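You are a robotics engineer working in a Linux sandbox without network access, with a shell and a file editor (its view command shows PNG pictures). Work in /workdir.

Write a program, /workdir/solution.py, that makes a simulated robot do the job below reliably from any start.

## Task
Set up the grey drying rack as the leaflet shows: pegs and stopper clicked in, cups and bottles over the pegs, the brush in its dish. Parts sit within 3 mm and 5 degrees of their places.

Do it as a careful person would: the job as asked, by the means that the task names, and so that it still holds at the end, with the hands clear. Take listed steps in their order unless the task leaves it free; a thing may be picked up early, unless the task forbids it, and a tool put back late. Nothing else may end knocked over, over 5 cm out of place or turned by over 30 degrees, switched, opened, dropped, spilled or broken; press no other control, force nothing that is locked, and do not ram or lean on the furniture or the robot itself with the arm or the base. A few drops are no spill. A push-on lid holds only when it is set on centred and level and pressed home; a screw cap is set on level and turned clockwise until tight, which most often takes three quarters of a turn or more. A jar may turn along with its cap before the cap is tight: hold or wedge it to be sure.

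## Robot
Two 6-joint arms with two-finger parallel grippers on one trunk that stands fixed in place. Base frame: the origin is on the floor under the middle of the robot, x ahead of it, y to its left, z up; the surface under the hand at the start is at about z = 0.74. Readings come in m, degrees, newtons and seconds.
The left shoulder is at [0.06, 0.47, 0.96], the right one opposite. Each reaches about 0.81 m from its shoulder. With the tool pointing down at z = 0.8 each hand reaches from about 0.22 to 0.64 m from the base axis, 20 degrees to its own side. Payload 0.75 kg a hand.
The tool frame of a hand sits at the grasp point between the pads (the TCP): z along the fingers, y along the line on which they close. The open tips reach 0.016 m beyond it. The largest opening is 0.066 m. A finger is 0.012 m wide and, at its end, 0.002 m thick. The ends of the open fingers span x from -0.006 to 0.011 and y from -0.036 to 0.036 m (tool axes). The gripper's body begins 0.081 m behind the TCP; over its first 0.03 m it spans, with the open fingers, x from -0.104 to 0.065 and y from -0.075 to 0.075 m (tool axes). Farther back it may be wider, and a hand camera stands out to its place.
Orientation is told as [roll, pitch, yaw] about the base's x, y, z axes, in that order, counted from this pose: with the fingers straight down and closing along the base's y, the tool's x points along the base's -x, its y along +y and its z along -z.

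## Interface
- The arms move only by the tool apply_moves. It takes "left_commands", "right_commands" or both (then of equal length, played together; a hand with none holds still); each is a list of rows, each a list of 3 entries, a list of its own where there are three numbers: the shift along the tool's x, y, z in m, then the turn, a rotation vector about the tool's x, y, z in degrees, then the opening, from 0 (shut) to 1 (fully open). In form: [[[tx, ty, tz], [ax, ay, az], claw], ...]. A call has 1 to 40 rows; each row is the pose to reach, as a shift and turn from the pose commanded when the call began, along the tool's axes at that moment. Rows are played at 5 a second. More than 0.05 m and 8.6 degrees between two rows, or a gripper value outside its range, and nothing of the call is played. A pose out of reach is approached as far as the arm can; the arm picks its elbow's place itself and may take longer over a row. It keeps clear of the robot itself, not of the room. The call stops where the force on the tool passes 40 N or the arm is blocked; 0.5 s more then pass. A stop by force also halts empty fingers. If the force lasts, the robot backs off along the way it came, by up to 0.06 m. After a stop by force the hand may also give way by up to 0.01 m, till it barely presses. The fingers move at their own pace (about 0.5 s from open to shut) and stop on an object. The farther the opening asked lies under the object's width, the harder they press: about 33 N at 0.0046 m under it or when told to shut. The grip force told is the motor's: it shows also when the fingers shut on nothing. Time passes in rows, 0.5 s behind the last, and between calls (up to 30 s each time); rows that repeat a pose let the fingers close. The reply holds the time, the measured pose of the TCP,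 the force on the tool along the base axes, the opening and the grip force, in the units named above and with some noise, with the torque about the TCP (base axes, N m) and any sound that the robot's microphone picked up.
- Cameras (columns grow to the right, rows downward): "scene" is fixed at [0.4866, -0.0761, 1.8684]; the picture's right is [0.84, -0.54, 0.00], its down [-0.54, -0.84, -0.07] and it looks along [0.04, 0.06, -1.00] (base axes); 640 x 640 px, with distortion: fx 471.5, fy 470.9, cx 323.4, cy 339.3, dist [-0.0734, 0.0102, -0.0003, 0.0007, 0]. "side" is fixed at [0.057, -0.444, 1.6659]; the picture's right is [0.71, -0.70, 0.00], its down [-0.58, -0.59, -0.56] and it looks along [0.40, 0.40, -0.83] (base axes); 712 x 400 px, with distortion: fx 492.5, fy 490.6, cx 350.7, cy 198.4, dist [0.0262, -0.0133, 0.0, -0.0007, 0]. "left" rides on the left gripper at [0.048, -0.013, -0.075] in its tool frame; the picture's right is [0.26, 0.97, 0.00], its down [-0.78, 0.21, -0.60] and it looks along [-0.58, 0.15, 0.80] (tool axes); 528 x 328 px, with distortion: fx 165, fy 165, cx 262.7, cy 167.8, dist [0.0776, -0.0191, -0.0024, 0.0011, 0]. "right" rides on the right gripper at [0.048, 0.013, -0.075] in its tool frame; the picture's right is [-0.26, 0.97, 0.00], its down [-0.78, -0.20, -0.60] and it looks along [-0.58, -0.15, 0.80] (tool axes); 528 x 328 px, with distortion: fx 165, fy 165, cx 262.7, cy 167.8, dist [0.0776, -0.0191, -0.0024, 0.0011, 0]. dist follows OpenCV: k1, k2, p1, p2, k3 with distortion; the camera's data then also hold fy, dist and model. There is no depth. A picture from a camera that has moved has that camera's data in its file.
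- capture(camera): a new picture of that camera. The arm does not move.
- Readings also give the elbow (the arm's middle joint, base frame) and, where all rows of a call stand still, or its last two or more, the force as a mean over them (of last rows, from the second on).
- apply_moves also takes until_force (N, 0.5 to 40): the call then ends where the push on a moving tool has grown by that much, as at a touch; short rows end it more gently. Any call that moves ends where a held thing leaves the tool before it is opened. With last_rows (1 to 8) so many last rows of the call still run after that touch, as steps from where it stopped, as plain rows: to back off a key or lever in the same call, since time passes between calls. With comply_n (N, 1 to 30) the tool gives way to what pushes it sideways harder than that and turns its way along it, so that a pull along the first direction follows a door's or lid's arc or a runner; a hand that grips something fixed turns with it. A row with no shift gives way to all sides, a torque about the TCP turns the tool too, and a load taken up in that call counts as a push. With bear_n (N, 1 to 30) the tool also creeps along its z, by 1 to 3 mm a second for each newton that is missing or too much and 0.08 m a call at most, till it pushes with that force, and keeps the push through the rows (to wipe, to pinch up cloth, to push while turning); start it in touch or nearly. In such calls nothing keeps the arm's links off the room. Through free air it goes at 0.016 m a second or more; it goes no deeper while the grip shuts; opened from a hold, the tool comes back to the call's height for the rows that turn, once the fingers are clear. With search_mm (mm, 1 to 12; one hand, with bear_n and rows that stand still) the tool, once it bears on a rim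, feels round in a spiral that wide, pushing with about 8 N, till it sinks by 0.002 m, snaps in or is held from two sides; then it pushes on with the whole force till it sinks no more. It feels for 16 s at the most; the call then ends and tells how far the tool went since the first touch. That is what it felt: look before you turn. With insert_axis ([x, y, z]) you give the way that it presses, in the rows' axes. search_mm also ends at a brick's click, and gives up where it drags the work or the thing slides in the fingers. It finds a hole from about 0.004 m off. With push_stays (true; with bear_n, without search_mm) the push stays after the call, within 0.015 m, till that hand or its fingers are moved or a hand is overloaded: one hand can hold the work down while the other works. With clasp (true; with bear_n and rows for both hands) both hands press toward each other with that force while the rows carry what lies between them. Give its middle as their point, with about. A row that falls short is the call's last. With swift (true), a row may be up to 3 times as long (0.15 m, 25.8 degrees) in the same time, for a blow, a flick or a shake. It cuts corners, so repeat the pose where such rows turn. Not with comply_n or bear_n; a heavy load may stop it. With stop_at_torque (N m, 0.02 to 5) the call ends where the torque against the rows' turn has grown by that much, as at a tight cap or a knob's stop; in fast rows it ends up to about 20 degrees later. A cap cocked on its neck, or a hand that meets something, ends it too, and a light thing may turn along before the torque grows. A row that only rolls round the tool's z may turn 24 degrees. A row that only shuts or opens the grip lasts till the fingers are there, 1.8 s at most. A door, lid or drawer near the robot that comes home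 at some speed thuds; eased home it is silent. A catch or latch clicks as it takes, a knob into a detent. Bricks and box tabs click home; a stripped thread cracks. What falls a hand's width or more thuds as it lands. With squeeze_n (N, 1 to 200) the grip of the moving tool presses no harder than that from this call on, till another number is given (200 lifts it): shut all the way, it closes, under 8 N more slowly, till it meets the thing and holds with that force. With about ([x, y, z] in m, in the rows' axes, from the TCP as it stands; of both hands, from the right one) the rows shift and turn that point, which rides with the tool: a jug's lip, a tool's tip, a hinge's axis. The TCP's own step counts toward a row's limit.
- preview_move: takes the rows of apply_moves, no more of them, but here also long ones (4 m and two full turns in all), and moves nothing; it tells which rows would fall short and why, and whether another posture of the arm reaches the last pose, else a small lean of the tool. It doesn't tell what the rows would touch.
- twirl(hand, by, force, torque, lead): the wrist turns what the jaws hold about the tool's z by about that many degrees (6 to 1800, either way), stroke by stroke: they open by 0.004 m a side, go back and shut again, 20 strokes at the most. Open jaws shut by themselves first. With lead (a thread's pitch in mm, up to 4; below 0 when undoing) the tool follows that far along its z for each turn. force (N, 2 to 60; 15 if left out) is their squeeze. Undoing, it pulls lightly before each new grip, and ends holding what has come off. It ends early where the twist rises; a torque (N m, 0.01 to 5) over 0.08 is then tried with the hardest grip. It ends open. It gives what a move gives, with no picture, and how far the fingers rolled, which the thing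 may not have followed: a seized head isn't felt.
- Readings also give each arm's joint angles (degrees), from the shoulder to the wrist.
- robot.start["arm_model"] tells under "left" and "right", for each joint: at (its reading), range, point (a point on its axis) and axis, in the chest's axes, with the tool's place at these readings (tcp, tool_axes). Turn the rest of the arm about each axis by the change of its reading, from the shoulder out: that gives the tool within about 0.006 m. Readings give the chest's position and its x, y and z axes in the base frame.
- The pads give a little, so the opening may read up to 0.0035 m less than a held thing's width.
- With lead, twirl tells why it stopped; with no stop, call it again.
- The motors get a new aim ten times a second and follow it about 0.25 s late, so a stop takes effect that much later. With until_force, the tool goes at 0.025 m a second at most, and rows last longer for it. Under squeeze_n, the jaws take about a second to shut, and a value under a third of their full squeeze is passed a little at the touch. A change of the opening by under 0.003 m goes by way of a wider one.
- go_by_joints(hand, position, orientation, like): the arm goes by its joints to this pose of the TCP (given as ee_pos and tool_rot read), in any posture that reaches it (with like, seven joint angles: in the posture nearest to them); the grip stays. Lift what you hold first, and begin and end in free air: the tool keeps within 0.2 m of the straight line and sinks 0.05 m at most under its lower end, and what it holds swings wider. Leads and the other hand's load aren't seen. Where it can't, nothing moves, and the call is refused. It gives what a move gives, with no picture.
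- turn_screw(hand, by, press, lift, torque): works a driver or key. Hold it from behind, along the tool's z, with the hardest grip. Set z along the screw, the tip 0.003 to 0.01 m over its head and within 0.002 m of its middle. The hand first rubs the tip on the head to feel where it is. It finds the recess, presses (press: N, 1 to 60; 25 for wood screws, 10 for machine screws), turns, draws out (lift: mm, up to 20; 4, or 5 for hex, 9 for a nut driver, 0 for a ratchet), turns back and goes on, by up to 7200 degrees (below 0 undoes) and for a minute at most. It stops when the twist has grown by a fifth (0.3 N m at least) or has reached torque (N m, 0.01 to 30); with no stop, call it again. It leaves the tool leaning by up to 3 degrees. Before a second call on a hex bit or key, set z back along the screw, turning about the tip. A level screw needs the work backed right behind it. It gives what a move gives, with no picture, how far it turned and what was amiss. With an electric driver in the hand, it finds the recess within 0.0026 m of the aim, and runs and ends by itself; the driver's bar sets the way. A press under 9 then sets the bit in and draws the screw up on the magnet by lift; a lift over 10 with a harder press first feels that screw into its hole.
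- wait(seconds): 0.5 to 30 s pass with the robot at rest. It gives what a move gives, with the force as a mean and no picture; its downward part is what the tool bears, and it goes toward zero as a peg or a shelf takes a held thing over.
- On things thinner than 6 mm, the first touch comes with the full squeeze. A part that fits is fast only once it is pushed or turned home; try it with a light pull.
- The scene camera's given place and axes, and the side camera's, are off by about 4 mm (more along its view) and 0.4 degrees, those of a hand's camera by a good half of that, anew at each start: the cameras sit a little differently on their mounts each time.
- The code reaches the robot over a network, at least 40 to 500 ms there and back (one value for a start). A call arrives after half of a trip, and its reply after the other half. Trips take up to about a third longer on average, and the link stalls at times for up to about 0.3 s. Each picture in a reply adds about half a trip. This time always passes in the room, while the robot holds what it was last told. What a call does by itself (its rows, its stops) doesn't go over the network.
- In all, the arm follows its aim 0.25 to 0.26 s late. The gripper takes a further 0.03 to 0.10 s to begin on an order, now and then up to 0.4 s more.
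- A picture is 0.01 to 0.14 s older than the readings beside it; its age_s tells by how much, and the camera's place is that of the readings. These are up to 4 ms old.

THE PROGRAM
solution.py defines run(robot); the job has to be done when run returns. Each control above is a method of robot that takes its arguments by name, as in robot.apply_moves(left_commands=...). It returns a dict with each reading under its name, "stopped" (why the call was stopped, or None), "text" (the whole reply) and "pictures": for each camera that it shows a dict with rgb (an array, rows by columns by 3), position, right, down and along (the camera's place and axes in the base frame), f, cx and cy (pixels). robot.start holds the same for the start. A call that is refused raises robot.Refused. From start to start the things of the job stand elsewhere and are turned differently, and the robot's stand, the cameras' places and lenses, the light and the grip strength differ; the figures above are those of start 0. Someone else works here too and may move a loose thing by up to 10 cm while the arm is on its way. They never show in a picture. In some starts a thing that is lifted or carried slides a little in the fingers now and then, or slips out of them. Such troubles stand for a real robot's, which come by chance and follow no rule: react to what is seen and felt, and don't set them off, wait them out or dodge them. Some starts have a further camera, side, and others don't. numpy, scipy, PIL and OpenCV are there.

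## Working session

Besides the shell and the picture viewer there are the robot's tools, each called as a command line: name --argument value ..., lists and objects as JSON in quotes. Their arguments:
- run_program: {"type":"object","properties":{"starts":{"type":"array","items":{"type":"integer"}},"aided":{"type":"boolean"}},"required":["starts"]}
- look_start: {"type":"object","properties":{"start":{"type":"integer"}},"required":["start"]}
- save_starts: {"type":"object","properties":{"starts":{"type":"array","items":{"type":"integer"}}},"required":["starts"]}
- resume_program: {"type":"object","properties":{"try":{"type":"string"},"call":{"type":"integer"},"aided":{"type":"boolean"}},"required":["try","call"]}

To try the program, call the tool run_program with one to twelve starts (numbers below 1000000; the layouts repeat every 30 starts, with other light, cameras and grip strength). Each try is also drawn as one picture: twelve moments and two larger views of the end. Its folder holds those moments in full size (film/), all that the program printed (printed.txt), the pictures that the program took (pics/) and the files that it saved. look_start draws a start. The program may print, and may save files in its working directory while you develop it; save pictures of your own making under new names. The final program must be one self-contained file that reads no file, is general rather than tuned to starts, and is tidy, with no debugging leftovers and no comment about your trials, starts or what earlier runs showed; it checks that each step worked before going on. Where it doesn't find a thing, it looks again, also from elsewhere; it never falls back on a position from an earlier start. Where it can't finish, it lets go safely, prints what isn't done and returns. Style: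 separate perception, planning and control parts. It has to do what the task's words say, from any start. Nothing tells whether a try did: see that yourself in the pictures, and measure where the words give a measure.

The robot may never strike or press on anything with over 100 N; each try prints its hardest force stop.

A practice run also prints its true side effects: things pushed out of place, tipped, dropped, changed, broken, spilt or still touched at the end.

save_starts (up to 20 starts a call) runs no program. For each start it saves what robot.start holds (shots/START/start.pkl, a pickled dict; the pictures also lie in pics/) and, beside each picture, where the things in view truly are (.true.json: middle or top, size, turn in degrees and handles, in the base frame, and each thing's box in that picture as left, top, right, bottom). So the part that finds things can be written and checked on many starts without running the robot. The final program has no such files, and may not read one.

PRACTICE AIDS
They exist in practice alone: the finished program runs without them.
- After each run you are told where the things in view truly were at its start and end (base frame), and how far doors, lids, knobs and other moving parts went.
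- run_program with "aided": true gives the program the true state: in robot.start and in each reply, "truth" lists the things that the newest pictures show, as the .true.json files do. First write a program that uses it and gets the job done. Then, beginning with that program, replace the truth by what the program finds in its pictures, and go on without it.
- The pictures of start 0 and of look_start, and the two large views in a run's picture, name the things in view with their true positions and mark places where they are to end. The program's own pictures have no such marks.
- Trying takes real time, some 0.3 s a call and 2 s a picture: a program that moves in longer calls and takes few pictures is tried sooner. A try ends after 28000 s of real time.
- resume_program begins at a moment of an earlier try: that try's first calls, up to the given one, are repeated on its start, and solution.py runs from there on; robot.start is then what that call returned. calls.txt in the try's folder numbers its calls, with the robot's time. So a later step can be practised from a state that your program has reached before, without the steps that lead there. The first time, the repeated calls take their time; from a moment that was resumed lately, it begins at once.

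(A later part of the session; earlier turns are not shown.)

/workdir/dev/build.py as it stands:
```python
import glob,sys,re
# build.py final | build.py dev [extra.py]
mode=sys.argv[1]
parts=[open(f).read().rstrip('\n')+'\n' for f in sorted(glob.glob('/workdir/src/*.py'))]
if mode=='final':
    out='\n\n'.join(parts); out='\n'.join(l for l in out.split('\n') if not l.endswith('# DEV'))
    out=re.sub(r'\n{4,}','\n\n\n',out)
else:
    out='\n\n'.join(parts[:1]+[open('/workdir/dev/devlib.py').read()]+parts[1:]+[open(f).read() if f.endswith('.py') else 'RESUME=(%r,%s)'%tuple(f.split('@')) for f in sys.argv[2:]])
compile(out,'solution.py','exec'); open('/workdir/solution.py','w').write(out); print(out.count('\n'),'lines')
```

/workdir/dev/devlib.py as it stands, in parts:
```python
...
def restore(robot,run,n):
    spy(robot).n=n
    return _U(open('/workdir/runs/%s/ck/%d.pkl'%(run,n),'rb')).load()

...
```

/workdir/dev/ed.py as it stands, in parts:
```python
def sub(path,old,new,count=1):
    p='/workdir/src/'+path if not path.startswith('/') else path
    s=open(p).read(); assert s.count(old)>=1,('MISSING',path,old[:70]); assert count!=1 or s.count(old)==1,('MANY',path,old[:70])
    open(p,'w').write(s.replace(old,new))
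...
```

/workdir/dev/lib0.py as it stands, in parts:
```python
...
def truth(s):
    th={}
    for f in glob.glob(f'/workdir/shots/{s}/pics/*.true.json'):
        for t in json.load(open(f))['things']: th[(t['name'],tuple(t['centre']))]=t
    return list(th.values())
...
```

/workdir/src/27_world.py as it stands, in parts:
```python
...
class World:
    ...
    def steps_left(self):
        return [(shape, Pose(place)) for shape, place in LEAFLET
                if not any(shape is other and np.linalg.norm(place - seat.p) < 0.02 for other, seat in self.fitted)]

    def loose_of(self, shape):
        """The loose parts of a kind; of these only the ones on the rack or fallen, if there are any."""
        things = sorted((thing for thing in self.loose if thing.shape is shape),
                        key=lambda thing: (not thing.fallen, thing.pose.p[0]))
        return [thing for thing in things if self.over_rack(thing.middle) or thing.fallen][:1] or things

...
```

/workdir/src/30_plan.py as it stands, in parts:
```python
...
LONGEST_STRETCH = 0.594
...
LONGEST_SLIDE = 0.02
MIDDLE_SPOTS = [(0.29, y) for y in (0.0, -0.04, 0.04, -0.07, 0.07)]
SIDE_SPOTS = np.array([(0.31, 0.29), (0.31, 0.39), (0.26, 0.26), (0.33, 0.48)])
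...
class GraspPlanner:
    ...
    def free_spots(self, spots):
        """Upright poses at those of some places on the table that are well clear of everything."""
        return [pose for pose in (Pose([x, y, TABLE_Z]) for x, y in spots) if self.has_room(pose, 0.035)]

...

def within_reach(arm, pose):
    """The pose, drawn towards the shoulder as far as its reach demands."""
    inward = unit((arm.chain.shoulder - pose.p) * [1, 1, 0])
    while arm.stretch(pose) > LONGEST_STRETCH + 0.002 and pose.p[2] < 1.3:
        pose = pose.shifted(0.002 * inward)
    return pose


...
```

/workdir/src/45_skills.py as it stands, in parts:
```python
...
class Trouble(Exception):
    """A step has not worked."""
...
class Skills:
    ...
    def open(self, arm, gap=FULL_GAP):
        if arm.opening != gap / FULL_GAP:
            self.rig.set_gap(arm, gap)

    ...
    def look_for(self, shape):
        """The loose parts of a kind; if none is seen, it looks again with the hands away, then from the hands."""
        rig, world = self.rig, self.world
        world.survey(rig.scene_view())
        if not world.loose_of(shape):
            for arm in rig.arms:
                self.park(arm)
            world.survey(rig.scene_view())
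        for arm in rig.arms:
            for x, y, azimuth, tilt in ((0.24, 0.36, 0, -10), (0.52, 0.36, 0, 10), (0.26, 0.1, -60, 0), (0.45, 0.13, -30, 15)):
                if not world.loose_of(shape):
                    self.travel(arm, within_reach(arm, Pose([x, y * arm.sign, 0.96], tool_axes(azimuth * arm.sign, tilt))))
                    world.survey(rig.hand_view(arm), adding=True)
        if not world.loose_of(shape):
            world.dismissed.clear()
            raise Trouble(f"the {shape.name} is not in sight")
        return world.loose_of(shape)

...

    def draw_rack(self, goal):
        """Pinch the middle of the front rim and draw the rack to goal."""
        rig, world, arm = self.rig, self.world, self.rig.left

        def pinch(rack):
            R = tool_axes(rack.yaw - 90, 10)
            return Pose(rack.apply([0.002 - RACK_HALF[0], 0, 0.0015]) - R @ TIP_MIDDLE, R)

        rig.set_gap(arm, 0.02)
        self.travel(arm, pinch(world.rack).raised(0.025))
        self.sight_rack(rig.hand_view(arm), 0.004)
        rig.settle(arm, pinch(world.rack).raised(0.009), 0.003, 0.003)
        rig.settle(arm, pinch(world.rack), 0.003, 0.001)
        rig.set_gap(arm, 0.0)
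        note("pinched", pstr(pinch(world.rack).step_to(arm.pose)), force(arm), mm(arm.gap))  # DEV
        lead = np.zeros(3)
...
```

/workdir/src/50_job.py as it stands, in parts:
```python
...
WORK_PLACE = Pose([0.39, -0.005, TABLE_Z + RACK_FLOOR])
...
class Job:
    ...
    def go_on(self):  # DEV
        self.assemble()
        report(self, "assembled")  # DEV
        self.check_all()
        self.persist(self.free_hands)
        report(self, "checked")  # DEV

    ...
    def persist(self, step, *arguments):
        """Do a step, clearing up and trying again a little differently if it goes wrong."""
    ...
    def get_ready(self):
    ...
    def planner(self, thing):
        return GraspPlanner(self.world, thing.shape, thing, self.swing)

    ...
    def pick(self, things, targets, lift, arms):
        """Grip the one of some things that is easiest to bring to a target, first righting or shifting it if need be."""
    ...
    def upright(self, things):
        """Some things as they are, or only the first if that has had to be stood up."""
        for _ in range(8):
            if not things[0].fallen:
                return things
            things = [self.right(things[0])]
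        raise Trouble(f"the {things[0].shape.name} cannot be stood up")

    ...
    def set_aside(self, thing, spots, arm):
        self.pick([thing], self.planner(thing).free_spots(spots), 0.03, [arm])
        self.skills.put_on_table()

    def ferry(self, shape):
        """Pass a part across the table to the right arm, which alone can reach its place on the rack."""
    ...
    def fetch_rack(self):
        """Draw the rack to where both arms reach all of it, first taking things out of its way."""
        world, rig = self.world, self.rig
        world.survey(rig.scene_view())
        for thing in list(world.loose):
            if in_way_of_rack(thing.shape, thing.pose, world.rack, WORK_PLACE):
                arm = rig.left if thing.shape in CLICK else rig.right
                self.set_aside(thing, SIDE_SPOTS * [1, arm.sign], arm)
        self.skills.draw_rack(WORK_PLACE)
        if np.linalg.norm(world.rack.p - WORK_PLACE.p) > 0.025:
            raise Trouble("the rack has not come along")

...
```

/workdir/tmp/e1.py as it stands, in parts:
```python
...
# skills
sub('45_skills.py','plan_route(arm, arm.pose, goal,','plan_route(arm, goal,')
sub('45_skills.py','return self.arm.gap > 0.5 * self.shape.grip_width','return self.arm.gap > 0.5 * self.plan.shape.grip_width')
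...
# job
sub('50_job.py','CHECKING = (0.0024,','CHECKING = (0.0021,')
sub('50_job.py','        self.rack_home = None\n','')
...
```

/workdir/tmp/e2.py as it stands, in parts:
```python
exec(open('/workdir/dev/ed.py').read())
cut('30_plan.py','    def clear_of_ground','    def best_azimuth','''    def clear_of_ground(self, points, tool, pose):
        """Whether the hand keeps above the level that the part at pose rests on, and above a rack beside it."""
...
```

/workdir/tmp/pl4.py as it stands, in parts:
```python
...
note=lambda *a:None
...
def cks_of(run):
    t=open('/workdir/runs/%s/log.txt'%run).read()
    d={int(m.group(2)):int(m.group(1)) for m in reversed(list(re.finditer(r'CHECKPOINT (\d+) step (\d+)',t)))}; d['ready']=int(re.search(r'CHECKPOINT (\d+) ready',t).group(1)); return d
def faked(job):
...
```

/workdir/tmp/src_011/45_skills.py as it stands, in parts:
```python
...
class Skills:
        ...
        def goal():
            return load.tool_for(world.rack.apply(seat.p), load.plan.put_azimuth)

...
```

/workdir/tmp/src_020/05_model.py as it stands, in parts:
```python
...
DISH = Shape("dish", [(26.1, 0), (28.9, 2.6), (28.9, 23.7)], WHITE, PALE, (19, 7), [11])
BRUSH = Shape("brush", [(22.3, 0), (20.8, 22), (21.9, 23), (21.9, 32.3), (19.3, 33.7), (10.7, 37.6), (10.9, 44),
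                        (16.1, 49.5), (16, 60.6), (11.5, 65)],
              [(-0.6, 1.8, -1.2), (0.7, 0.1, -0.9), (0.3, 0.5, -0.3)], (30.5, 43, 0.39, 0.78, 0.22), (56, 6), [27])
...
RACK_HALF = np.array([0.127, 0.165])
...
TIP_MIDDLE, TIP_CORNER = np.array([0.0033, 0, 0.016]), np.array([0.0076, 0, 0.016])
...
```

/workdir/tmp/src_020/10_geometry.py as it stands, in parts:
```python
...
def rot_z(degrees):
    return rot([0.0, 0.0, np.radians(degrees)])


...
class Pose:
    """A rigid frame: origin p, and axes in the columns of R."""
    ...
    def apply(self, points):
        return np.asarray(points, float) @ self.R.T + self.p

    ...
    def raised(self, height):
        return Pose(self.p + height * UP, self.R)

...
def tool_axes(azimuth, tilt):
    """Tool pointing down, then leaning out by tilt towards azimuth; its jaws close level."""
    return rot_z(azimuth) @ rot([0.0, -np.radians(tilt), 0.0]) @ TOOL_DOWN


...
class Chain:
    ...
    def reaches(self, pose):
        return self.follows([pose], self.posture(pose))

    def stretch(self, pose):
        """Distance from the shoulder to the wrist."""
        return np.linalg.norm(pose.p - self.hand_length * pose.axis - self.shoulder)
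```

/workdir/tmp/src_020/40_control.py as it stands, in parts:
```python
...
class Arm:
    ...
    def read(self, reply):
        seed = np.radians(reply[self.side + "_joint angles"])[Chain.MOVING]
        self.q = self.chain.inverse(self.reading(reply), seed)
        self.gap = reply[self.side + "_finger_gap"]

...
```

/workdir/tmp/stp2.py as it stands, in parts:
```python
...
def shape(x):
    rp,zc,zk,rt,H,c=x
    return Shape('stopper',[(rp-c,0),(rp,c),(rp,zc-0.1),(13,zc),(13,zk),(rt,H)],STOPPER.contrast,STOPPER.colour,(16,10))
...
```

```bash
cd /workdir; python - <<'E'
exec(open('/workdir/dev/ed.py').read())
sub('30_plan.py','MIDDLE_SPOTS = [(0.29, y) for y in (0.0, -0.04, 0.04, -0.07, 0.07)]','MIDDLE_SPOTS = [(x, y) for x in (0.29, 0.255, 0.225) for y in (0.0, -0.04, 0.04, -0.07, 0.07)]')
sub('50_job.py','''        self.pick([thing], self.planner(thing).free_spots(spots), 0.03, [arm])
''','''        free = self.planner(thing).free_spots(spots)[:5]
        if not free:
            raise Trouble(f"there is no room to put the {thing.shape.name} down")
        self.pick([thing], free, 0.03, [arm])
''')
E
cat > tmp/pl6.py <<'E'
import sys; sys.argv=['x','0','0','near']
exec(open('/workdir/tmp/pl4.py').read())
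V=True
for run in ('018_start100','018_start104'):
  for x,y,yaw in ((0.41,0.0,0),(0.41,0.04,5),(0.41,-0.03,-5),(0.43,0.02,-3),(0.45,0.0,0),(0.47,0.0,0),(0.60,0.0,0),(0.60,-0.03,5),(0.60,0.03,-5)):
    job=restore(run,cks_of(run)['ready']); w=job.world; faked(job); rig=job.rig
    w.rack=Pose([x,y,w.rack.p[2]],rot_z(yaw)); job.skills.look_for=lambda s:w.loose_of(s)
    print(run,x,y,yaw)
    try:
        for s in (DISH,BRUSH): job.ferry(s)
    except Trouble as e: print('  FAIL',e)
    R=tool_axes(w.rack.yaw-90,10); p=Pose(w.rack.apply([0.002-RACK_HALF[0],0,0.0015])-R@TIP_MIDDLE,R)
    print('   pinch stretch %.3f %.3f'%(rig.left.stretch(p),rig.left.stretch(p.raised(0.025))),rig.left.chain.reaches(p))
E
python tmp/pl6.py
```

```text
018_start100 0.41 0.0 0
    dish [589.  263.6 744. ] left h19 25 -21 -147 [225. -70. 740.] lean 0 cost 3.0
    dish [225. -70. 740.] right h19 15 157 35 [ 310. -290.  740.] lean 0 cost 4.1
    brush [582.2 408.1 744. ] left h56 5 -6 -8 [225.  40. 740.] lean 0 cost 2.5
    brush [225.  40. 740.] right h56 0 12 17 [ 310. -390.  740.] lean 0 cost 2.6
   pinch stretch 0.492 0.493 True
018_start100 0.41 0.04 5
    dish [589.  263.6 744. ] left h19 25 -21 -147 [225. -70. 740.] lean 0 cost 3.0
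    dish [225. -70. 740.] right h19 15 157 35 [ 310. -290.  740.] lean 0 cost 4.1
    brush [582.2 408.1 744. ] left h56 20 -6 -85 [255. -70. 740.] lean 0 cost 0.1
    brush [255. -70. 740.] right h56 15 78 17 [ 310. -390.  740.] lean 0 cost 0.2
   pinch stretch 0.465 0.467 True
018_start100 0.41 -0.03 -5
    dish [589.  263.6 744. ] left h19 25 -21 -147 [225. -70. 740.] lean 0 cost 3.0
    dish [225. -70. 740.] right h19 15 157 35 [ 310. -290.  740.] lean 0 cost 4.1
    brush [582.2 408.1 744. ] left h56 15 -6 -78 [255.  70. 740.] lean 0 cost 0.2
    brush [255.  70. 740.] right h56 15 85 17 [ 310. -390.  740.] lean 0 cost 0.1
   pinch stretch 0.511 0.512 True
018_start100 0.43 0.02 -3
    dish [589.  263.6 744. ] left h19 25 -21 -115 [255. -70. 740.] lean 0 cost 1.3
    dish [255. -70. 740.] right h19 15 108 35 [ 310. -290.  740.] lean 0 cost 1.8
    brush [582.2 408.1 744. ] left h56 20 -6 -85 [255. -70. 740.] lean 0 cost 0.1
    brush [255. -70. 740.] right h56 15 78 17 [ 310. -390.  740.] lean 0 cost 0.2
   pinch stretch 0.480 0.481 True
018_start100 0.45 0.0 0
    dish [589.  263.6 744. ] left h19 25 -21 -115 [255. -70. 740.] lean 0 cost 1.3
    dish [255. -70. 740.] right h19 15 108 35 [ 310. -290.  740.] lean 0 cost 1.8
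    brush [582.2 408.1 744. ] left h56 20 -6 -85 [255. -70. 740.] lean 0 cost 0.1
    brush [255. -70. 740.] right h56 15 78 17 [ 310. -390.  740.] lean 0 cost 0.2
   pinch stretch 0.512 0.513 True
018_start100 0.47 0.0 0
    dish [589.  263.6 744. ] left h19 20 -21 -63 [290.   0. 740.] lean 0 cost 0.0
    dish [290.   0. 740.] right h19 15 63 35 [ 310. -290.  740.] lean 0 cost 0.0
    brush [582.2 408.1 744. ] left h56 20 -6 -63 [290.   0. 740.] lean 0 cost 0.0
    brush [290.   0. 740.] right h56 15 63 17 [ 310. -390.  740.] lean 0 cost 0.0
   pinch stretch 0.523 0.524 True
018_start100 0.6 0.0 0
    dish [589.  263.6 744. ] left h19 20 -21 -63 [290.   0. 740.] lean 0 cost 0.0
    dish [290.   0. 740.] right h19 15 63 35 [ 310. -290.  740.] lean 0 cost 0.0
    brush [582.2 408.1 744. ] left h56 20 -6 -63 [290.   0. 740.] lean 0 cost 0.0
    brush [290.   0. 740.] right h56 15 63 17 [ 310. -390.  740.] lean 0 cost 0.0
   pinch stretch 0.605 0.605 False
018_start100 0.6 -0.03 5
    dish [589.  263.6 744. ] left h19 20 -21 -63 [290.   0. 740.] lean 0 cost 0.0
    dish [290.   0. 740.] right h19 15 63 35 [ 310. -290.  740.] lean 0 cost 0.0
    brush [582.2 408.1 744. ] left h56 20 -6 -63 [290.   0. 740.] lean 0 cost 0.0
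    brush [290.   0. 740.] right h56 15 63 17 [ 310. -390.  740.] lean 0 cost 0.0
   pinch stretch 0.633 0.634 False
018_start100 0.6 0.03 -5
    dish [589.  263.6 744. ] left h19 20 -21 -63 [290.   0. 740.] lean 0 cost 0.0
    dish [290.   0. 740.] right h19 15 63 35 [ 310. -290.  740.] lean 0 cost 0.0
    brush [582.2 408.1 744. ] left h56 20 -6 -63 [290.   0. 740.] lean 0 cost 0.0
    brush [290.   0. 740.] right h56 15 63 17 [ 310. -390.  740.] lean 0 cost 0.0
   pinch stretch 0.578 0.579 True
018_start104 0.41 0.0 0
    dish [595.6 256.3 744. ] left h19 25 -21 -147 [225. -40. 740.] lean 0 cost 3.0
    dish [225. -40. 740.] right h19 25 144 -47 [ 330. -480.  740.] lean 0 cost 4.1
    brush [589.9 401.3 744. ] left h56 5 -7 -9 [225.  40. 740.] lean 0 cost 2.5
    brush [225.  40. 740.] right h56 0 12 46 [ 260. -260.  740.] lean 0 cost 2.6
   pinch stretch 0.489 0.490 True
018_start104 0.41 0.04 5
    dish [595.6 256.3 744. ] left h19 25 -21 -147 [225. -40. 740.] lean 0 cost 3.0
    dish [225. -40. 740.] right h19 25 144 -47 [ 330. -480.  740.] lean 0 cost 4.1
    brush [589.9 401.3 744. ] left h56 20 -7 -85 [255. -70. 740.] lean 0 cost 0.1
    brush [255. -70. 740.] right h56 15 79 17 [ 310. -390.  740.] lean 0 cost 0.2
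   pinch stretch 0.462 0.463 True
018_start104 0.41 -0.03 -5
    dish [595.6 256.3 744. ] left h19 25 -21 -147 [225. -40. 740.] lean 0 cost 3.0
    dish [225. -40. 740.] right h19 25 144 -47 [ 330. -480.  740.] lean 0 cost 4.1
    brush [589.9 401.3 744. ] left h56 15 -7 -79 [255.  70. 740.] lean 0 cost 0.2
    brush [255.  70. 740.] right h56 20 85 35 [ 310. -290.  740.] lean 0 cost 0.1
   pinch stretch 0.508 0.509 True
018_start104 0.43 0.02 -3
    dish [595.6 256.3 744. ] left h19 25 -21 -114 [255. -40. 740.] lean 0 cost 1.2
    dish [255. -40. 740.] right h19 15 110 35 [ 310. -290.  740.] lean 0 cost 1.8
    brush [589.9 401.3 744. ] left h56 20 -7 -85 [255. -70. 740.] lean 0 cost 0.1
    brush [255. -70. 740.] right h56 15 79 -2 [ 330. -480.  740.] lean 0 cost 0.2
   pinch stretch 0.476 0.478 True
018_start104 0.45 0.0 0
    dish [595.6 256.3 744. ] left h19 25 -21 -114 [255. -40. 740.] lean 0 cost 1.2
    dish [255. -40. 740.] right h19 15 110 35 [ 310. -290.  740.] lean 0 cost 1.8
    brush [589.9 401.3 744. ] left h56 20 -7 -85 [255. -70. 740.] lean 0 cost 0.1
    brush [255. -70. 740.] right h56 15 79 -2 [ 330. -480.  740.] lean 0 cost 0.2
   pinch stretch 0.508 0.510 True
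018_start104 0.47 0.0 0
    dish [595.6 256.3 744. ] left h19 20 -21 -61 [290.  40. 740.] lean 0 cost 0.0
    dish [290.  40. 740.] right h19 15 65 35 [ 310. -290.  740.] lean 0 cost 0.0
    brush [589.9 401.3 744. ] left h56 20 -7 -61 [290.  40. 740.] lean 0 cost 0.0
    brush [290.  40. 740.] right h56 15 65 -2 [ 330. -480.  740.] lean 0 cost 0.0
   pinch stretch 0.519 0.520 True
018_start104 0.6 0.0 0
    dish [595.6 256.3 744. ] left h19 20 -21 -61 [290.  40. 740.] lean 0 cost 0.0
    dish [290.  40. 740.] right h19 15 65 35 [ 310. -290.  740.] lean 0 cost 0.0
    brush [589.9 401.3 744. ] left h56 20 -7 -61 [290.  40. 740.] lean 0 cost 0.0
    brush [290.  40. 740.] right h56 15 65 -2 [ 330. -480.  740.] lean 0 cost 0.0
   pinch stretch 0.600 0.601 False
018_start104 0.6 -0.03 5
    dish [595.6 256.3 744. ] left h19 20 -21 -61 [290.  40. 740.] lean 0 cost 0.0
    dish [290.  40. 740.] right h19 15 65 35 [ 310. -290.  740.] lean 0 cost 0.0
    brush [589.9 401.3 744. ] left h56 20 -7 -61 [290.  40. 740.] lean 0 cost 0.0
    brush [290.  40. 740.] right h56 15 65 -2 [ 330. -480.  740.] lean 0 cost 0.0
   pinch stretch 0.629 0.630 False
018_start104 0.6 0.03 -5
    dish [595.6 256.3 744. ] left h19 20 -21 -61 [290.  40. 740.] lean 0 cost 0.0
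    dish [290.  40. 740.] right h19 15 65 35 [ 310. -290.  740.] lean 0 cost 0.0
    brush [589.9 401.3 744. ] left h56 20 -7 -61 [290.  40. 740.] lean 0 cost 0.0
    brush [290.  40. 740.] right h56 15 65 -2 [ 330. -480.  740.] lean 0 cost 0.0
   pinch stretch 0.574 0.575 True
```

```bash
cd /workdir; python - <<'E'
exec(open('/workdir/dev/ed.py').read())
sub('30_plan.py','''def within_reach(arm, pose):''','''def rim_pinch(arm, rack, tilt):
    """The tool's pose for pinching the middle of the rack's front rim."""
    R = tool_axes(rack.yaw - 90 * arm.sign, tilt)
    return Pose(rack.apply([0.002 - RACK_HALF[0], 0, 0.0015]) - R @ TIP_MIDDLE, R)


def way_to_rim(arms, rack):
    """The (arm, tilt) that reaches the rack's front rim with the fingers most nearly upright."""
    ways = [(arm, tilt) for tilt in (10, 18, 26) for arm in arms]
    return min(ways, key=lambda way: max(way[0].stretch(rim_pinch(way[0], rack, way[1])), LONGEST_STRETCH))


def within_reach(arm, pose):''')
sub('45_skills.py','''        rig, world, arm = self.rig, self.world, self.rig.left

        def pinch(rack):
            R = tool_axes(rack.yaw - 90, 10)
            return Pose(rack.apply([0.002 - RACK_HALF[0], 0, 0.0015]) - R @ TIP_MIDDLE, R)
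''','''        rig, world = self.rig, self.world
        arm, tilt = way_to_rim(rig.arms, world.rack)
        note("rim", arm.side, tilt)  # DEV

        def pinch(rack):
            return rim_pinch(arm, rack, tilt)
''')
E
cat > tmp/pl7.py <<'E'
import sys; sys.argv=['x','0','0','near']
exec(open('/workdir/tmp/pl4.py').read())
run='018_start100'; job=restore(run,cks_of(run)['ready']); rig=job.rig
R=[]
for s in range(30):
    t=[t for t in truth(s) if 'rack' in t['name']][0]; R.append((s,t['centre'][0],t['centre'][1],t['yaw']+90))
R+=[('x',0.6,y,yaw) for y in (-0.03,0,0.03) for yaw in (-5,0,5)]
for s,x,y,yaw in R:
    rack=Pose([x,y,0.7535],rot_z(yaw)); arm,tilt=way_to_rim(rig.arms,rack); p=rim_pinch(arm,rack,tilt)
    if rig.left.stretch(rim_pinch(rig.left,rack,10))>0.58: print(s,x,y,yaw,'left10 %.3f'%rig.left.stretch(rim_pinch(rig.left,rack,10)),arm.side,tilt,'%.3f'%arm.stretch(p),arm.chain.reaches(p),arm.chain.reaches(rim_pinch(arm,WORK_PLACE,tilt)))
E
python tmp/pl7.py; grep -h -E "pinched|draw" runs/018_start1{00,04,08}/log.txt | head -20
```

```text
7 0.573 0.0 2.0 left10 0.589 left 10 0.589 True True
9 0.574 -0.005 0.0 left10 0.591 left 10 0.591 True True
28 0.578 0.005 0.0 left10 0.586 left 10 0.586 True True
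x 0.6 -0.03 -5 left10 0.621 right 10 0.583 True True
x 0.6 -0.03 0 left10 0.627 right 10 0.577 True True
x 0.6 -0.03 5 left10 0.633 right 10 0.572 True True
x 0.6 0 -5 left10 0.599 left 18 0.581 True True
x 0.6 0 0 left10 0.605 left 18 0.584 True True
x 0.6 0 5 left10 0.611 right 10 0.593 False True
x 0.6 0.03 0 left10 0.583 left 10 0.583 True True
x 0.6 0.03 5 left10 0.589 left 10 0.589 True True
 113  204.6 pinched [ 0.2  1.8 -0.8] [ 0.5  0.1 -0. ] [-9.6, 12.2, -0.4] 3.7
 114  209.3 draw [27.  10.8 -1.2] [ 0.3 -0.5  2.3] [14.5, -13.6, -7.2] 3.7
 115  211.8 draw [ 5.4  2.6 -1.1] [ 0.1 -0.7  3.7] [13.9, -11.3, -6.8] 3.7
 116  213.7 draw [-2.2  0.1 -0.8] [ 0.3 -0.3  3.6] [6.8, 3.7, -3.0] 3.7
 114  196.6 pinched [-1.7 -0.3 -0. ] [0.1 0.2 0. ] [-6.6, 6.6, 0.0] 3.9
 115  201.1 draw [29.6 11.1 -0.5] [-0.1 -0.6  2.4] [15.2, -12.5, -7.2] 3.9
 116  203.5 draw [-2.2 -1.3 -0.6] [ 0.1 -0.5  3.6] [12.3, -10.3, -8.1] 3.9
 113  200.6 pinched [-1.7 -1.5 -0.5] [0.  0.2 0.1] [-3.4, 2.9, -0.2] 3.7
 114  205.3 draw [29.1 10.7  0.1] [-0.  -0.7  1.7] [16.6, -16.2, -9.6] 3.7
 115  207.7 draw [3.8 1.6 0.2] [ 0.2 -0.6  3.2] [14.0, -11.8, -9.1] 3.7
```

```bash
cd /workdir; python - <<'E'
exec(open('/workdir/dev/ed.py').read())
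sub('30_plan.py','''    ways = [(arm, tilt) for tilt in (10, 18, 26) for arm in arms]
    return min(ways, key=lambda way: max(way[0].stretch(rim_pinch(way[0], rack, way[1])), LONGEST_STRETCH))
''','''    for arm, tilt in ((arm, tilt) for tilt in (10, 18, 26) for arm in arms):
        pinch = rim_pinch(arm, rack, tilt)
        if arm.stretch(pinch) < LONGEST_STRETCH and arm.chain.reaches(pinch):
            return arm, tilt
    return None
''')
sub('30_plan.py','''most nearly upright."""''','''most nearly upright, or None."""''')
sub('45_skills.py','''    def draw_rack(self, goal):
        """Pinch the middle of the front rim and draw the rack to goal."""
        rig, world = self.rig, self.world
        arm, tilt = way_to_rim(rig.arms, world.rack)
''','''    def draw_rack(self, arm, tilt, goal):
        """Pinch the middle of the front rim and draw the rack to goal."""
        rig, world = self.rig, self.world
''')
sub('50_job.py','''        self.skills.draw_rack(WORK_PLACE)
''','''        way = way_to_rim(rig.arms, world.rack)
        if not way:
            raise Trouble("the rack is out of reach")
        self.skills.draw_rack(*way, WORK_PLACE)
''')
E
python tmp/pl7.py
cat > tmp/rim.py <<'E'
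_S=int(os.getcwd().rsplit('start',1)[1].split('_')[0])
_FORCE={124:(1,10),127:(0,18),129:(1,26)}
if _S in _FORCE:
    def way_to_rim(arms,rack): return arms[_FORCE[_S][0]],_FORCE[_S][1]
    def _do(self):
        self.get_ready(); self.persist(self.fit_part,*self.world.steps_left()[0]); self.persist(self.free_hands)
    Job.do=_do
E
python dev/build.py dev tmp/rim.py
```

```text
7 0.573 0.0 2.0 left10 0.589 left 10 0.589 True True
9 0.574 -0.005 0.0 left10 0.591 left 10 0.591 True True
28 0.578 0.005 0.0 left10 0.586 left 10 0.586 True True
x 0.6 -0.03 -5 left10 0.621 right 10 0.583 True True
x 0.6 -0.03 0 left10 0.627 right 10 0.577 True True
x 0.6 -0.03 5 left10 0.633 right 10 0.572 True True
x 0.6 0 -5 left10 0.599 left 18 0.581 True True
x 0.6 0 0 left10 0.605 left 18 0.584 True True
x 0.6 0 5 left10 0.611 left 18 0.588 True True
x 0.6 0.03 0 left10 0.583 left 10 0.583 True True
x 0.6 0.03 5 left10 0.589 left 10 0.589 True True
2424 lines
```

run_program --starts '[203,124,127,129]'

```text
start 203: the program ran to its end; ended at 1030 s after 554 calls; force stops 0; side effects: none; picture: runs/023_start203/film.png
truly, at the start (base frame, m): grey drying rack middle [0.513, 0.02, 0.753], turned -93.0 degrees; yellow espresso cup middle [0.428, -0.329, 0.772], turned -84.0 degrees; blue espresso cup middle [0.436, -0.411, 0.772], turned -84.0 degrees; orange espresso cup middle [0.419, -0.246, 0.772], turned -84.0 degrees; orange espresso cup middle [0.505, -0.238, 0.772], turned -84.0 degrees; yellow espresso cup middle [0.513, -0.32, 0.772], turned -84.0 degrees; blue espresso cup middle [0.521, -0.403, 0.772], turned -84.0 degrees; pink drinking bottle middle [0.64, -0.368, 0.814], turned -84.0 degrees; purple drinking bottle middle [0.629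, -0.249, 0.814], turned -84.0 degrees; white brush dish middle [0.61, 0.307, 0.756], turned -89.0 degrees; round pot brush middle [0.603, 0.451, 0.777], turned -89.0 degrees; short white peg middle [0.453, 0.457, 0.766], turned -89.0 degrees; short white peg middle [0.454, 0.379, 0.766], turned -89.0 degrees; short white peg middle [0.455, 0.301, 0.766], turned -89.0 degrees; short white peg middle [0.525, 0.458, 0.766], turned -89.0 degrees; short white peg middle [0.526, 0.38, 0.766], turned -89.0 degrees
truly, at the end (base frame, m): grey drying rack middle [0.396, 0.006, 0.753], turned -85.0 degrees; yellow espresso cup middle [0.384, 0.125, 0.782], turned -89.0 degrees; blue espresso cup middle [0.391, 0.045, 0.782], turned -37.0 degrees; orange espresso cup middle [0.398, -0.038, 0.782], turned -64.0 degrees; orange espresso cup middle [0.302, 0.119, 0.782], turned -75.0 degrees; yellow espresso cup middle [0.309, 0.037, 0.782], turned -69.0 degrees; blue espresso cup middle [0.315, -0.045, 0.782], turned -34.0 degrees; pink drinking bottle middle [0.468, 0.126, 0.824], turned -69.0 degrees; purple drinking bottle middle [0.475, 0.028, 0.824], turned -56.0 degrees; white brush dish middle [0.481, -0.103, 0.766], turned -158.0 degrees; round pot brush middle [0.481, -0.103, 0.791], turned -173.0 degrees; short white peg middle [0.398, -0.038, 0.776], turned -146.0 degrees; short white peg middle [0.316, -0.045, 0.776], turned -140.0 degrees; short white peg middle [0.391, 0.045, 0.777], turned -114.0 degrees; short white peg middle [0.309, 0.037, 0.777], turned -143.0 degrees; short white peg middle [0.384, 0.126, 0.776], turned -131.0 degrees

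start 124: the program ran to its end; ended at 150 s after 91 calls; force stops 0; side effects: none; picture: runs/023_start124/film.png
truly, at the start (base frame, m): grey drying rack middle [0.568, 0.017, 0.753], turned -86.0 degrees; yellow espresso cup middle [0.432, -0.34, 0.772], turned -95.0 degrees; blue espresso cup middle [0.425, -0.423, 0.772], turned -95.0 degrees; orange espresso cup middle [0.439, -0.258, 0.772], turned -95.0 degrees; orange espresso cup middle [0.525, -0.265, 0.772], turned -95.0 degrees; yellow espresso cup middle [0.518, -0.348, 0.772], turned -95.0 degrees; blue espresso cup middle [0.511, -0.43, 0.772], turned -95.0 degrees; pink drinking bottle middle [0.634, -0.418, 0.814], turned -95.0 degrees; purple drinking bottle middle [0.644, -0.298, 0.814], turned -95.0 degrees; white brush dish middle [0.594, 0.3, 0.756], turned -86.0 degrees; round pot brush middle [0.579, 0.444, 0.777], turned -86.0 degrees; short white peg middle [0.429, 0.442, 0.766], turned -86.0 degrees; short white peg middle [0.434, 0.364, 0.766], turned -86.0 degrees; short white peg middle [0.44, 0.286, 0.766], turned -86.0 degrees; short white peg middle [0.501, 0.447, 0.766], turned -86.0 degrees; short white peg middle [0.506, 0.369, 0.766], turned -86.0 degrees
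truly, at the end (base frame, m): grey drying rack middle [0.393, -0.009, 0.753], turned -92.0 degrees; yellow espresso cup middle [0.432, -0.34, 0.772], turned -95.0 degrees; blue espresso cup middle [0.425, -0.423, 0.772], turned -95.0 degrees; orange espresso cup middle [0.439, -0.258, 0.772], turned -95.0 degrees; orange espresso cup middle [0.525, -0.265, 0.772], turned -95.0 degrees; yellow espresso cup middle [0.518, -0.348, 0.772], turned -95.0 degrees; blue espresso cup middle [0.511, -0.43, 0.772], turned -95.0 degrees; pink drinking bottle middle [0.634, -0.418, 0.814], turned -95.0 degrees; purple drinking bottle middle [0.644, -0.298, 0.814], turned -95.0 degrees; white brush dish middle [0.594, 0.3, 0.756], turned -86.0 degrees; round pot brush middle [0.579, 0.444, 0.777], turned -86.0 degrees; short white peg middle [0.39, -0.053, 0.776], turned -139.0 degrees; short white peg middle [0.434, 0.364, 0.766], turned -86.0 degrees; short white peg middle [0.44, 0.286, 0.766], turned -86.0 degrees; short white peg middle [0.501, 0.447, 0.766], turned -86.0 degrees; short white peg middle [0.506, 0.369, 0.766], turned -86.0 degrees

start 127: the program ran to its end; ended at 155 s after 84 calls; force stops 0; side effects: none; picture: runs/023_start127/film.png
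truly, at the start (base frame, m): grey drying rack middle [0.573, 0.0, 0.753], turned -88.0 degrees; yellow espresso cup middle [0.437, -0.326, 0.772], turned -88.0 degrees; blue espresso cup middle [0.44, -0.409, 0.772], turned -88.0 degrees; orange espresso cup middle [0.433, -0.243, 0.772], turned -88.0 degrees; orange espresso cup middle [0.519, -0.24, 0.772], turned -88.0 degrees; yellow espresso cup middle [0.523, -0.323, 0.772], turned -88.0 degrees; blue espresso cup middle [0.526, -0.405, 0.772], turned -88.0 degrees; pink drinking bottle middle [0.647, -0.377, 0.814], turned -88.0 degrees; purple drinking bottle middle [0.642, -0.257, 0.814], turned -88.0 degrees; white brush dish middle [0.62, 0.287, 0.756], turned -90.0 degrees; round pot brush middle [0.614, 0.432, 0.777], turned -90.0 degrees; short white peg middle [0.464, 0.439, 0.766], turned -90.0 degrees; short white peg middle [0.464, 0.361, 0.766], turned -90.0 degrees; short white peg middle [0.465, 0.283, 0.766], turned -90.0 degrees; short white peg middle [0.536, 0.439, 0.766], turned -90.0 degrees; short white peg middle [0.536, 0.361, 0.766], turned -90.0 degrees
truly, at the end (base frame, m): grey drying rack middle [0.4, 0.005, 0.753], turned -86.0 degrees; yellow espresso cup middle [0.437, -0.326, 0.772], turned -88.0 degrees; blue espresso cup middle [0.44, -0.409, 0.772], turned -88.0 degrees; orange espresso cup middle [0.433, -0.243, 0.772], turned -88.0 degrees; orange espresso cup middle [0.519, -0.24, 0.772], turned -88.0 degrees; yellow espresso cup middle [0.523, -0.323, 0.772], turned -88.0 degrees; blue espresso cup middle [0.526, -0.405, 0.772], turned -88.0 degrees; pink drinking bottle middle [0.647, -0.377, 0.814], turned -88.0 degrees; purple drinking bottle middle [0.642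, -0.257, 0.814], turned -88.0 degrees; white brush dish middle [0.62, 0.287, 0.756], turned -90.0 degrees; round pot brush middle [0.614, 0.432, 0.777], turned -90.0 degrees; short white peg middle [0.401, -0.039, 0.776], turned -136.0 degrees; short white peg middle [0.464, 0.361, 0.766], turned -90.0 degrees; short white peg middle [0.465, 0.283, 0.766], turned -90.0 degrees; short white peg middle [0.536, 0.439, 0.766], turned -90.0 degrees; short white peg middle [0.536, 0.361, 0.766], turned -90.0 degrees

start 129: the program ran to its end; ended at 152 s after 86 calls; force stops 0; side effects: none; picture: runs/023_start129/film.png
truly, at the start (base frame, m): grey drying rack middle [0.574, -0.005, 0.753], turned -89.0 degrees; yellow espresso cup middle [0.448, -0.347, 0.772], turned -91.0 degrees; blue espresso cup middle [0.446, -0.43, 0.772], turned -91.0 degrees; orange espresso cup middle [0.449, -0.264, 0.772], turned -91.0 degrees; orange espresso cup middle [0.535, -0.265, 0.772], turned -91.0 degrees; yellow espresso cup middle [0.534, -0.348, 0.772], turned -91.0 degrees; blue espresso cup middle [0.532, -0.431, 0.772], turned -91.0 degrees; pink drinking bottle middle [0.655, -0.41, 0.814], turned -91.0 degrees; purple drinking bottle middle [0.657, -0.29, 0.814], turned -91.0 degrees; white brush dish middle [0.59, 0.299, 0.756], turned -93.0 degrees; round pot brush middle [0.592, 0.444, 0.777], turned -93.0 degrees; short white peg middle [0.443, 0.459, 0.766], turned -93.0 degrees; short white peg middle [0.439, 0.382, 0.766], turned -93.0 degrees; short white peg middle [0.435, 0.304, 0.766], turned -93.0 degrees; short white peg middle [0.515, 0.456, 0.766], turned -93.0 degrees; short white peg middle [0.511, 0.378, 0.766],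 turned -93.0 degrees
truly, at the end (base frame, m): grey drying rack middle [0.393, -0.014, 0.753], turned -94.0 degrees; yellow espresso cup middle [0.448, -0.347, 0.772], turned -91.0 degrees; blue espresso cup middle [0.446, -0.43, 0.772], turned -91.0 degrees; orange espresso cup middle [0.449, -0.264, 0.772], turned -91.0 degrees; orange espresso cup middle [0.535, -0.265, 0.772], turned -91.0 degrees; yellow espresso cup middle [0.534, -0.348, 0.772], turned -91.0 degrees; blue espresso cup middle [0.532, -0.431, 0.772], turned -91.0 degrees; pink drinking bottle middle [0.655, -0.41, 0.814], turned -91.0 degrees; purple drinking bottle middle [0.657, -0.29, 0.814], turned -91.0 degrees; white brush dish middle [0.59, 0.299, 0.756], turned -93.0 degrees; round pot brush middle [0.592, 0.444, 0.777], turned -93.0 degrees; short white peg middle [0.443, 0.459, 0.766], turned -93.0 degrees; short white peg middle [0.439, 0.382, 0.766], turned -93.0 degrees; short white peg middle [0.388, -0.057, 0.776], turned -140.0 degrees; short white peg middle [0.515, 0.456, 0.766], turned -93.0 degrees; short white peg middle [0.511, 0.378, 0.766], turned -93.0 degrees
```

```bash
cd /workdir; for s in 203 124 127 129; do echo == $s; grep -E "TROUBLE|CARRY|rim|pinched|draw|rack located" runs/023_start$s/log.txt | cut -c1-200; done; grep -E "PLAN (dish|brush)" runs/023_start203/log.txt; cat dev/judge.py; echo "203 396 6 -85|384 125 391 45 398 -38 302 119 309 37 315 -45 468 126 475 28 481 -103 481 -103|398 -38 316 -45 391 45 309 37 384 126" | python dev/judge.py
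```

```text
== 203
   3    4.0 rack located [(array([514.1,  26.7, 753.6]), -3.3, 0.89)]
  24   45.0 rack located [(array([514.1,  26.7, 753.6]), -3.3, 0.89), (array([514. ,  26.7, 753.6]), -3.3, 0.89)]
  44   83.9 rack located [(array([514.1,  26.7, 753.6]), -3.3, 0.89), (array([514.1,  26.7, 753.6]), -3.3, 0.89)]
 104  203.0 rim left 10
 112  222.0 pinched [-0.3 -0.1 -0.1] [-0.4  0.1 -0.1] [7.4, -8.2, 3.1] 3.7
 113  226.4 draw [27.8  9.8  0.7] [-0.2 -0.7  3.4] [12.9, -8.2, -8.3] 3.7
 114  229.0 draw [6.7 2.6 1.1] [-0.2 -0.7  4.3] [13.2, -9.7, -8.0] 3.7
 115  231.2 draw [6.3 2.6 1.1] [-0.1 -0.7  4.3] [4.2, 13.2, 1.7] 3.7
 116  233.3 draw [6.2 2.5 1.1] [ 0.1 -0.8  4.5] [5.3, 15.8, 3.8] 3.7
 117  235.7 draw [6.3 2.4 0.9] [ 0.3 -1.1  4.7] [11.5, 6.2, 4.6] 3.7
 123  246.3 rack located [(array([514.8,  17.1, 753.5]), -3.9, 0.19), (array([397. ,   6.3, 753.5]), 4.9, 0.88)]
== 124
   3    3.9 rack located [(array([563.9,  17.8, 753.5]), 3.5, 0.83)]
  24   38.2 rack located [(array([563.9,  17.8, 753.5]), 3.5, 0.82), (array([563.9,  17.8, 753.5]), 3.5, 0.83)]
  44   71.2 rack located [(array([563.9,  17.8, 753.5]), 3.5, 0.84), (array([563.9,  17.8, 753.5]), 3.5, 0.83)]
  45   71.2 rim right 10
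  53   85.6 pinched [-1.   0.1 -1.1] [-0.2  0.2  0. ] [14.6, 17.2, 5.6] 3.7
  54   91.2 draw [21.9 -7.7  0.1] [ 0.  -0.8 -1.5] [15.0, 16.0, -9.4] 3.9
  55   93.2 draw [ 5.2 -1.4  0.1] [ 0.  -0.7 -2.5] [14.2, 14.0, -7.7] 3.9
  56   95.0 draw [ 3.9 -1.9 -0. ] [-0.1 -0.6 -2.5] [14.3, 11.7, -10.7] 3.9
  62  104.6 rack located [(array([573.2,  14.4, 753.5]), 4.3, 0.12), (array([395.3, -13.8, 753.6]), -2.2, 0.9)]
== 127
   3    3.8 rack located [(array([583.4,   0.8, 753.9]), 2.1, 0.8)]
  24   41.5 rack located [(array([583.4,   0.7, 753.9]), 2.1, 0.82), (array([583.4,   0.7, 753.9]), 2.1, 0.82)]
  44   77.7 rack located [(array([583.4,   0.7, 753.9]), 2.1, 0.82), (array([583.4,   0.7, 753.9]), 2.1, 0.82)]
  45   77.7 rim left 18
  51   91.4 pinched [-0.3 -0.3  0.4] [ 0.2 -0.   0.2] [-7.6, 6.4, 0.2] 3.7
  52   97.1 draw [28.5  9.8  0.2] [-0.3 -0.8  2.7] [15.7, -14.1, -8.6] 3.7
  53   99.6 draw [3.6 0.8 0.5] [-0.1 -0.6  3.5] [15.4, -10.9, -7.7] 3.7
  59  109.8 rack located [(array([567.6,   3.4, 753.5]), 3.0, 0.09), (array([392.6,   4. , 753.8]), 4.1, 0.81)]
== 129
   3    3.8 rack located [(array([567.1,  -7.9, 753.5]), 0.7, 0.82)]
  24   41.6 rack located [(array([567.1,  -7.9, 753.5]), 0.7, 0.82), (array([567.1,  -7.9, 753.5]), 0.7, 0.83)]
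  44   76.2 rack located [(array([567.1,  -7.9, 753.5]), 0.7, 0.81), (array([567.1,  -7.9, 753.5]), 0.7, 0.81)]
  45   76.2 rim right 26
  51   90.0 pinched [-0.2  1.6  1. ] [ 0.2  0.1 -0.1] [-6.2, -4.6, 0.5] 3.9
  52   95.7 draw [27.6 -8.9  1.2] [ 0.2 -0.8 -2.6] [15.8, 11.5, -10.6] 3.9
  53   98.1 draw [ 2.1 -0.6  1.3] [ 0.4 -0.2 -3.6] [14.0, 11.5, -8.7] 3.9
  59  108.1 rack located [(array([575. ,  -5.4, 753.5]), 1.7, 0.13), (array([392.9, -14.5, 753.5]), -3.9, 0.81)]
  45   83.9 PLAN dish [610.9 306.6 744. ] left 20 -17 -66 cost 0.0
  59  110.7 PLAN dish [290. -40. 740.] right 15 62 36 cost 0.0
  74  139.6 PLAN brush [603.7 451.5 744. ] left 20 -2 -66 cost 0.0
  88  171.9 PLAN brush [290. -40. 740.] right 15 62 18 cost 0.0
 338  609.2 PLAN dish [ 310.2 -290.7  740. ] right 5 36 41 cost 4.1
 472  837.3 PLAN brush [ 313.1 -388.6  740. ] right 15 18 41 cost 0.0
"""stdin: per line: start rx ry ryaw | 10 things (x y in mm) | pegs (x y)"""
import sys,numpy as np
from scipy.optimize import least_squares
np.set_printoptions(precision=1,suppress=True,linewidth=200)
ST=np.array([[-85,120],[-85,38],[-85,-44],[-3,120],[-3,38],[-3,-44],[81,115],[81,15]],float)
SE=np.vstack([ST[[3,4,5,0,1,2,6,7]],[[74,-115],[74,-115]]]); ALL=[]
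for l in sys.stdin:
    if not l.strip(): continue
    a,b,c=[np.array(x.split(),float) for x in l.split('|')]; b=b.reshape(-1,2); c=c.reshape(-1,2)
    loc=lambda p,x:(p-x[:2])@np.array([[np.cos(x[2]),-np.sin(x[2])],[np.sin(x[2]),np.cos(x[2])]])
    x0=np.r_[a[1:3],np.radians(a[3]+90)]; k=[np.argmin(np.linalg.norm(ST-p,axis=1)) for p in loc(c,x0)]
    x=least_squares(lambda x:np.r_[(loc(c,x)-ST[k]).ravel(),x[:2]-x0[:2]],x0).x
    e=loc(b,x)-SE; d=np.linalg.norm(e,axis=1); ALL.append(e)
    print(int(a[0]),'max %.1f'%d.max(),d,'pegs %.1f'%np.linalg.norm(loc(c,x)-ST[k],axis=1).max(),'brush',e[9])
print('mean',np.mean(ALL,0).T,'\nsd',np.std(ALL,0).T)
203 max 1.9 [0.8 1.  0.5 0.2 0.1 1.  1.9 1.4 1.3 1.3] pegs 1.0 brush [ 0.5 -1.2]
mean [[ 0.2  0.4  0.3 -0.  -0.  -1.  -0.  -1.4  0.5  0.5]
 [-0.8  0.9 -0.4  0.2 -0.1 -0.3 -1.9 -0.1 -1.2 -1.2]] 
sd [[0. 0. 0. 0. 0. 0. 0. 0. 0. 0.]
 [0. 0. 0. 0. 0. 0. 0. 0. 0. 0.]]
```

View /workdir/runs/023_start203/film.png

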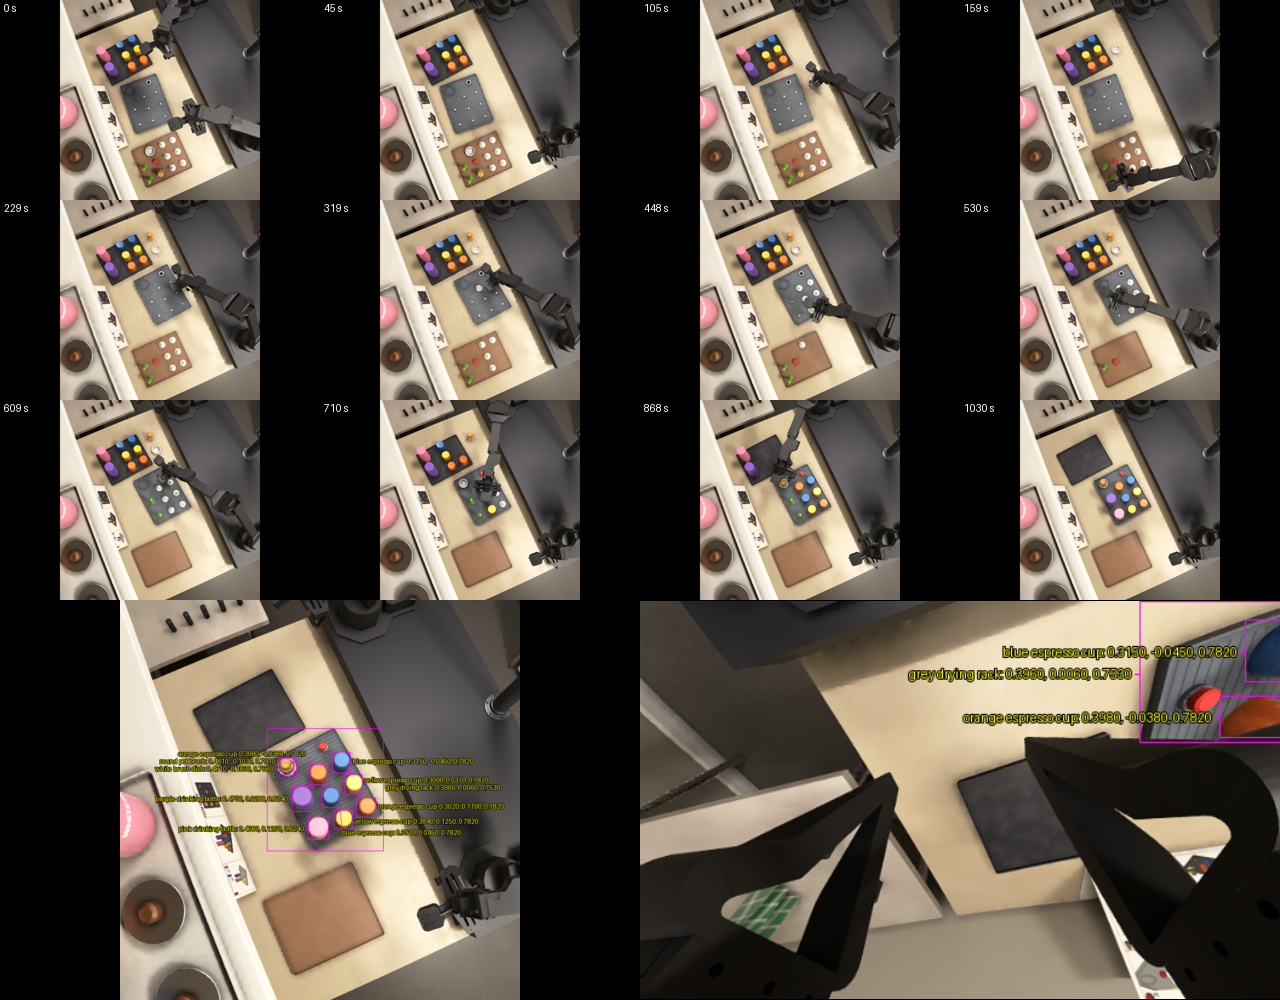

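```bash
cd /workdir; cat > tmp/fer.py <<'E'
def _do(self):
    for shape in (DISH, BRUSH): self.persist(self.ferry, shape)
    self.go_on()
Job.do=_do
E
python dev/build.py dev tmp/fer.py 022_start203@63
```

```text
2423 lines
```

resume_program --try "022_start203" --call 63

```text
start 203: the program ran to its end; ended at 1066 s after 501 calls; force stops 0; side effects: none; picture: runs/024_start203/film.png
truly, at the start (base frame, m): grey drying rack middle [0.513, 0.02, 0.753], turned -93.0 degrees; yellow espresso cup middle [0.428, -0.329, 0.772], turned -84.0 degrees; blue espresso cup middle [0.436, -0.411, 0.772], turned -84.0 degrees; orange espresso cup middle [0.419, -0.246, 0.772], turned -84.0 degrees; orange espresso cup middle [0.505, -0.238, 0.772], turned -84.0 degrees; yellow espresso cup middle [0.513, -0.32, 0.772], turned -84.0 degrees; blue espresso cup middle [0.521, -0.403, 0.772], turned -84.0 degrees; pink drinking bottle middle [0.64, -0.368, 0.814], turned -84.0 degrees; purple drinking bottle middle [0.629, -0.249, 0.814], turned -84.0 degrees; white brush dish middle [0.61, 0.307, 0.756], turned -89.0 degrees; round pot brush middle [0.603, 0.451, 0.777], turned -89.0 degrees; short white peg middle [0.453, 0.457, 0.766], turned -89.0 degrees; short white peg middle [0.454, 0.379, 0.766], turned -89.0 degrees; short white peg middle [0.455, 0.301, 0.766], turned -89.0 degrees; short white peg middle [0.525, 0.458, 0.766], turned -89.0 degrees; short white peg middle [0.526, 0.38, 0.766], turned -89.0 degrees
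truly, at the end (base frame, m): grey drying rack middle [0.37, -0.007, 0.753], turned -86.0 degrees; yellow espresso cup middle [0.36, 0.113, 0.782], turned -88.0 degrees; blue espresso cup middle [0.365, 0.03, 0.782], turned -35.0 degrees; orange espresso cup middle [0.37, -0.051, 0.782], turned -63.0 degrees; orange espresso cup middle [0.279, 0.107, 0.782], turned -73.0 degrees; yellow espresso cup middle [0.284, 0.025, 0.782], turned -67.0 degrees; blue espresso cup middle [0.288, -0.057, 0.782], turned -32.0 degrees; pink drinking bottle middle [0.443, 0.113, 0.824], turned -23.0 degrees; purple drinking bottle middle [0.45, 0.013, 0.824], turned -54.0 degrees; white brush dish middle [0.452, -0.117, 0.766], turned 106.0 degrees; round pot brush middle [0.452, -0.118, 0.791], turned 149.0 degrees; short white peg middle [0.371, -0.051, 0.776], turned -146.0 degrees; short white peg middle [0.289, -0.057, 0.776], turned -142.0 degrees; short white peg middle [0.365, 0.031, 0.776], turned -122.0 degrees; short white peg middle [0.283, 0.025, 0.776], turned -151.0 degrees; short white peg middle [0.359, 0.113, 0.777], turned -123.0 degrees
```

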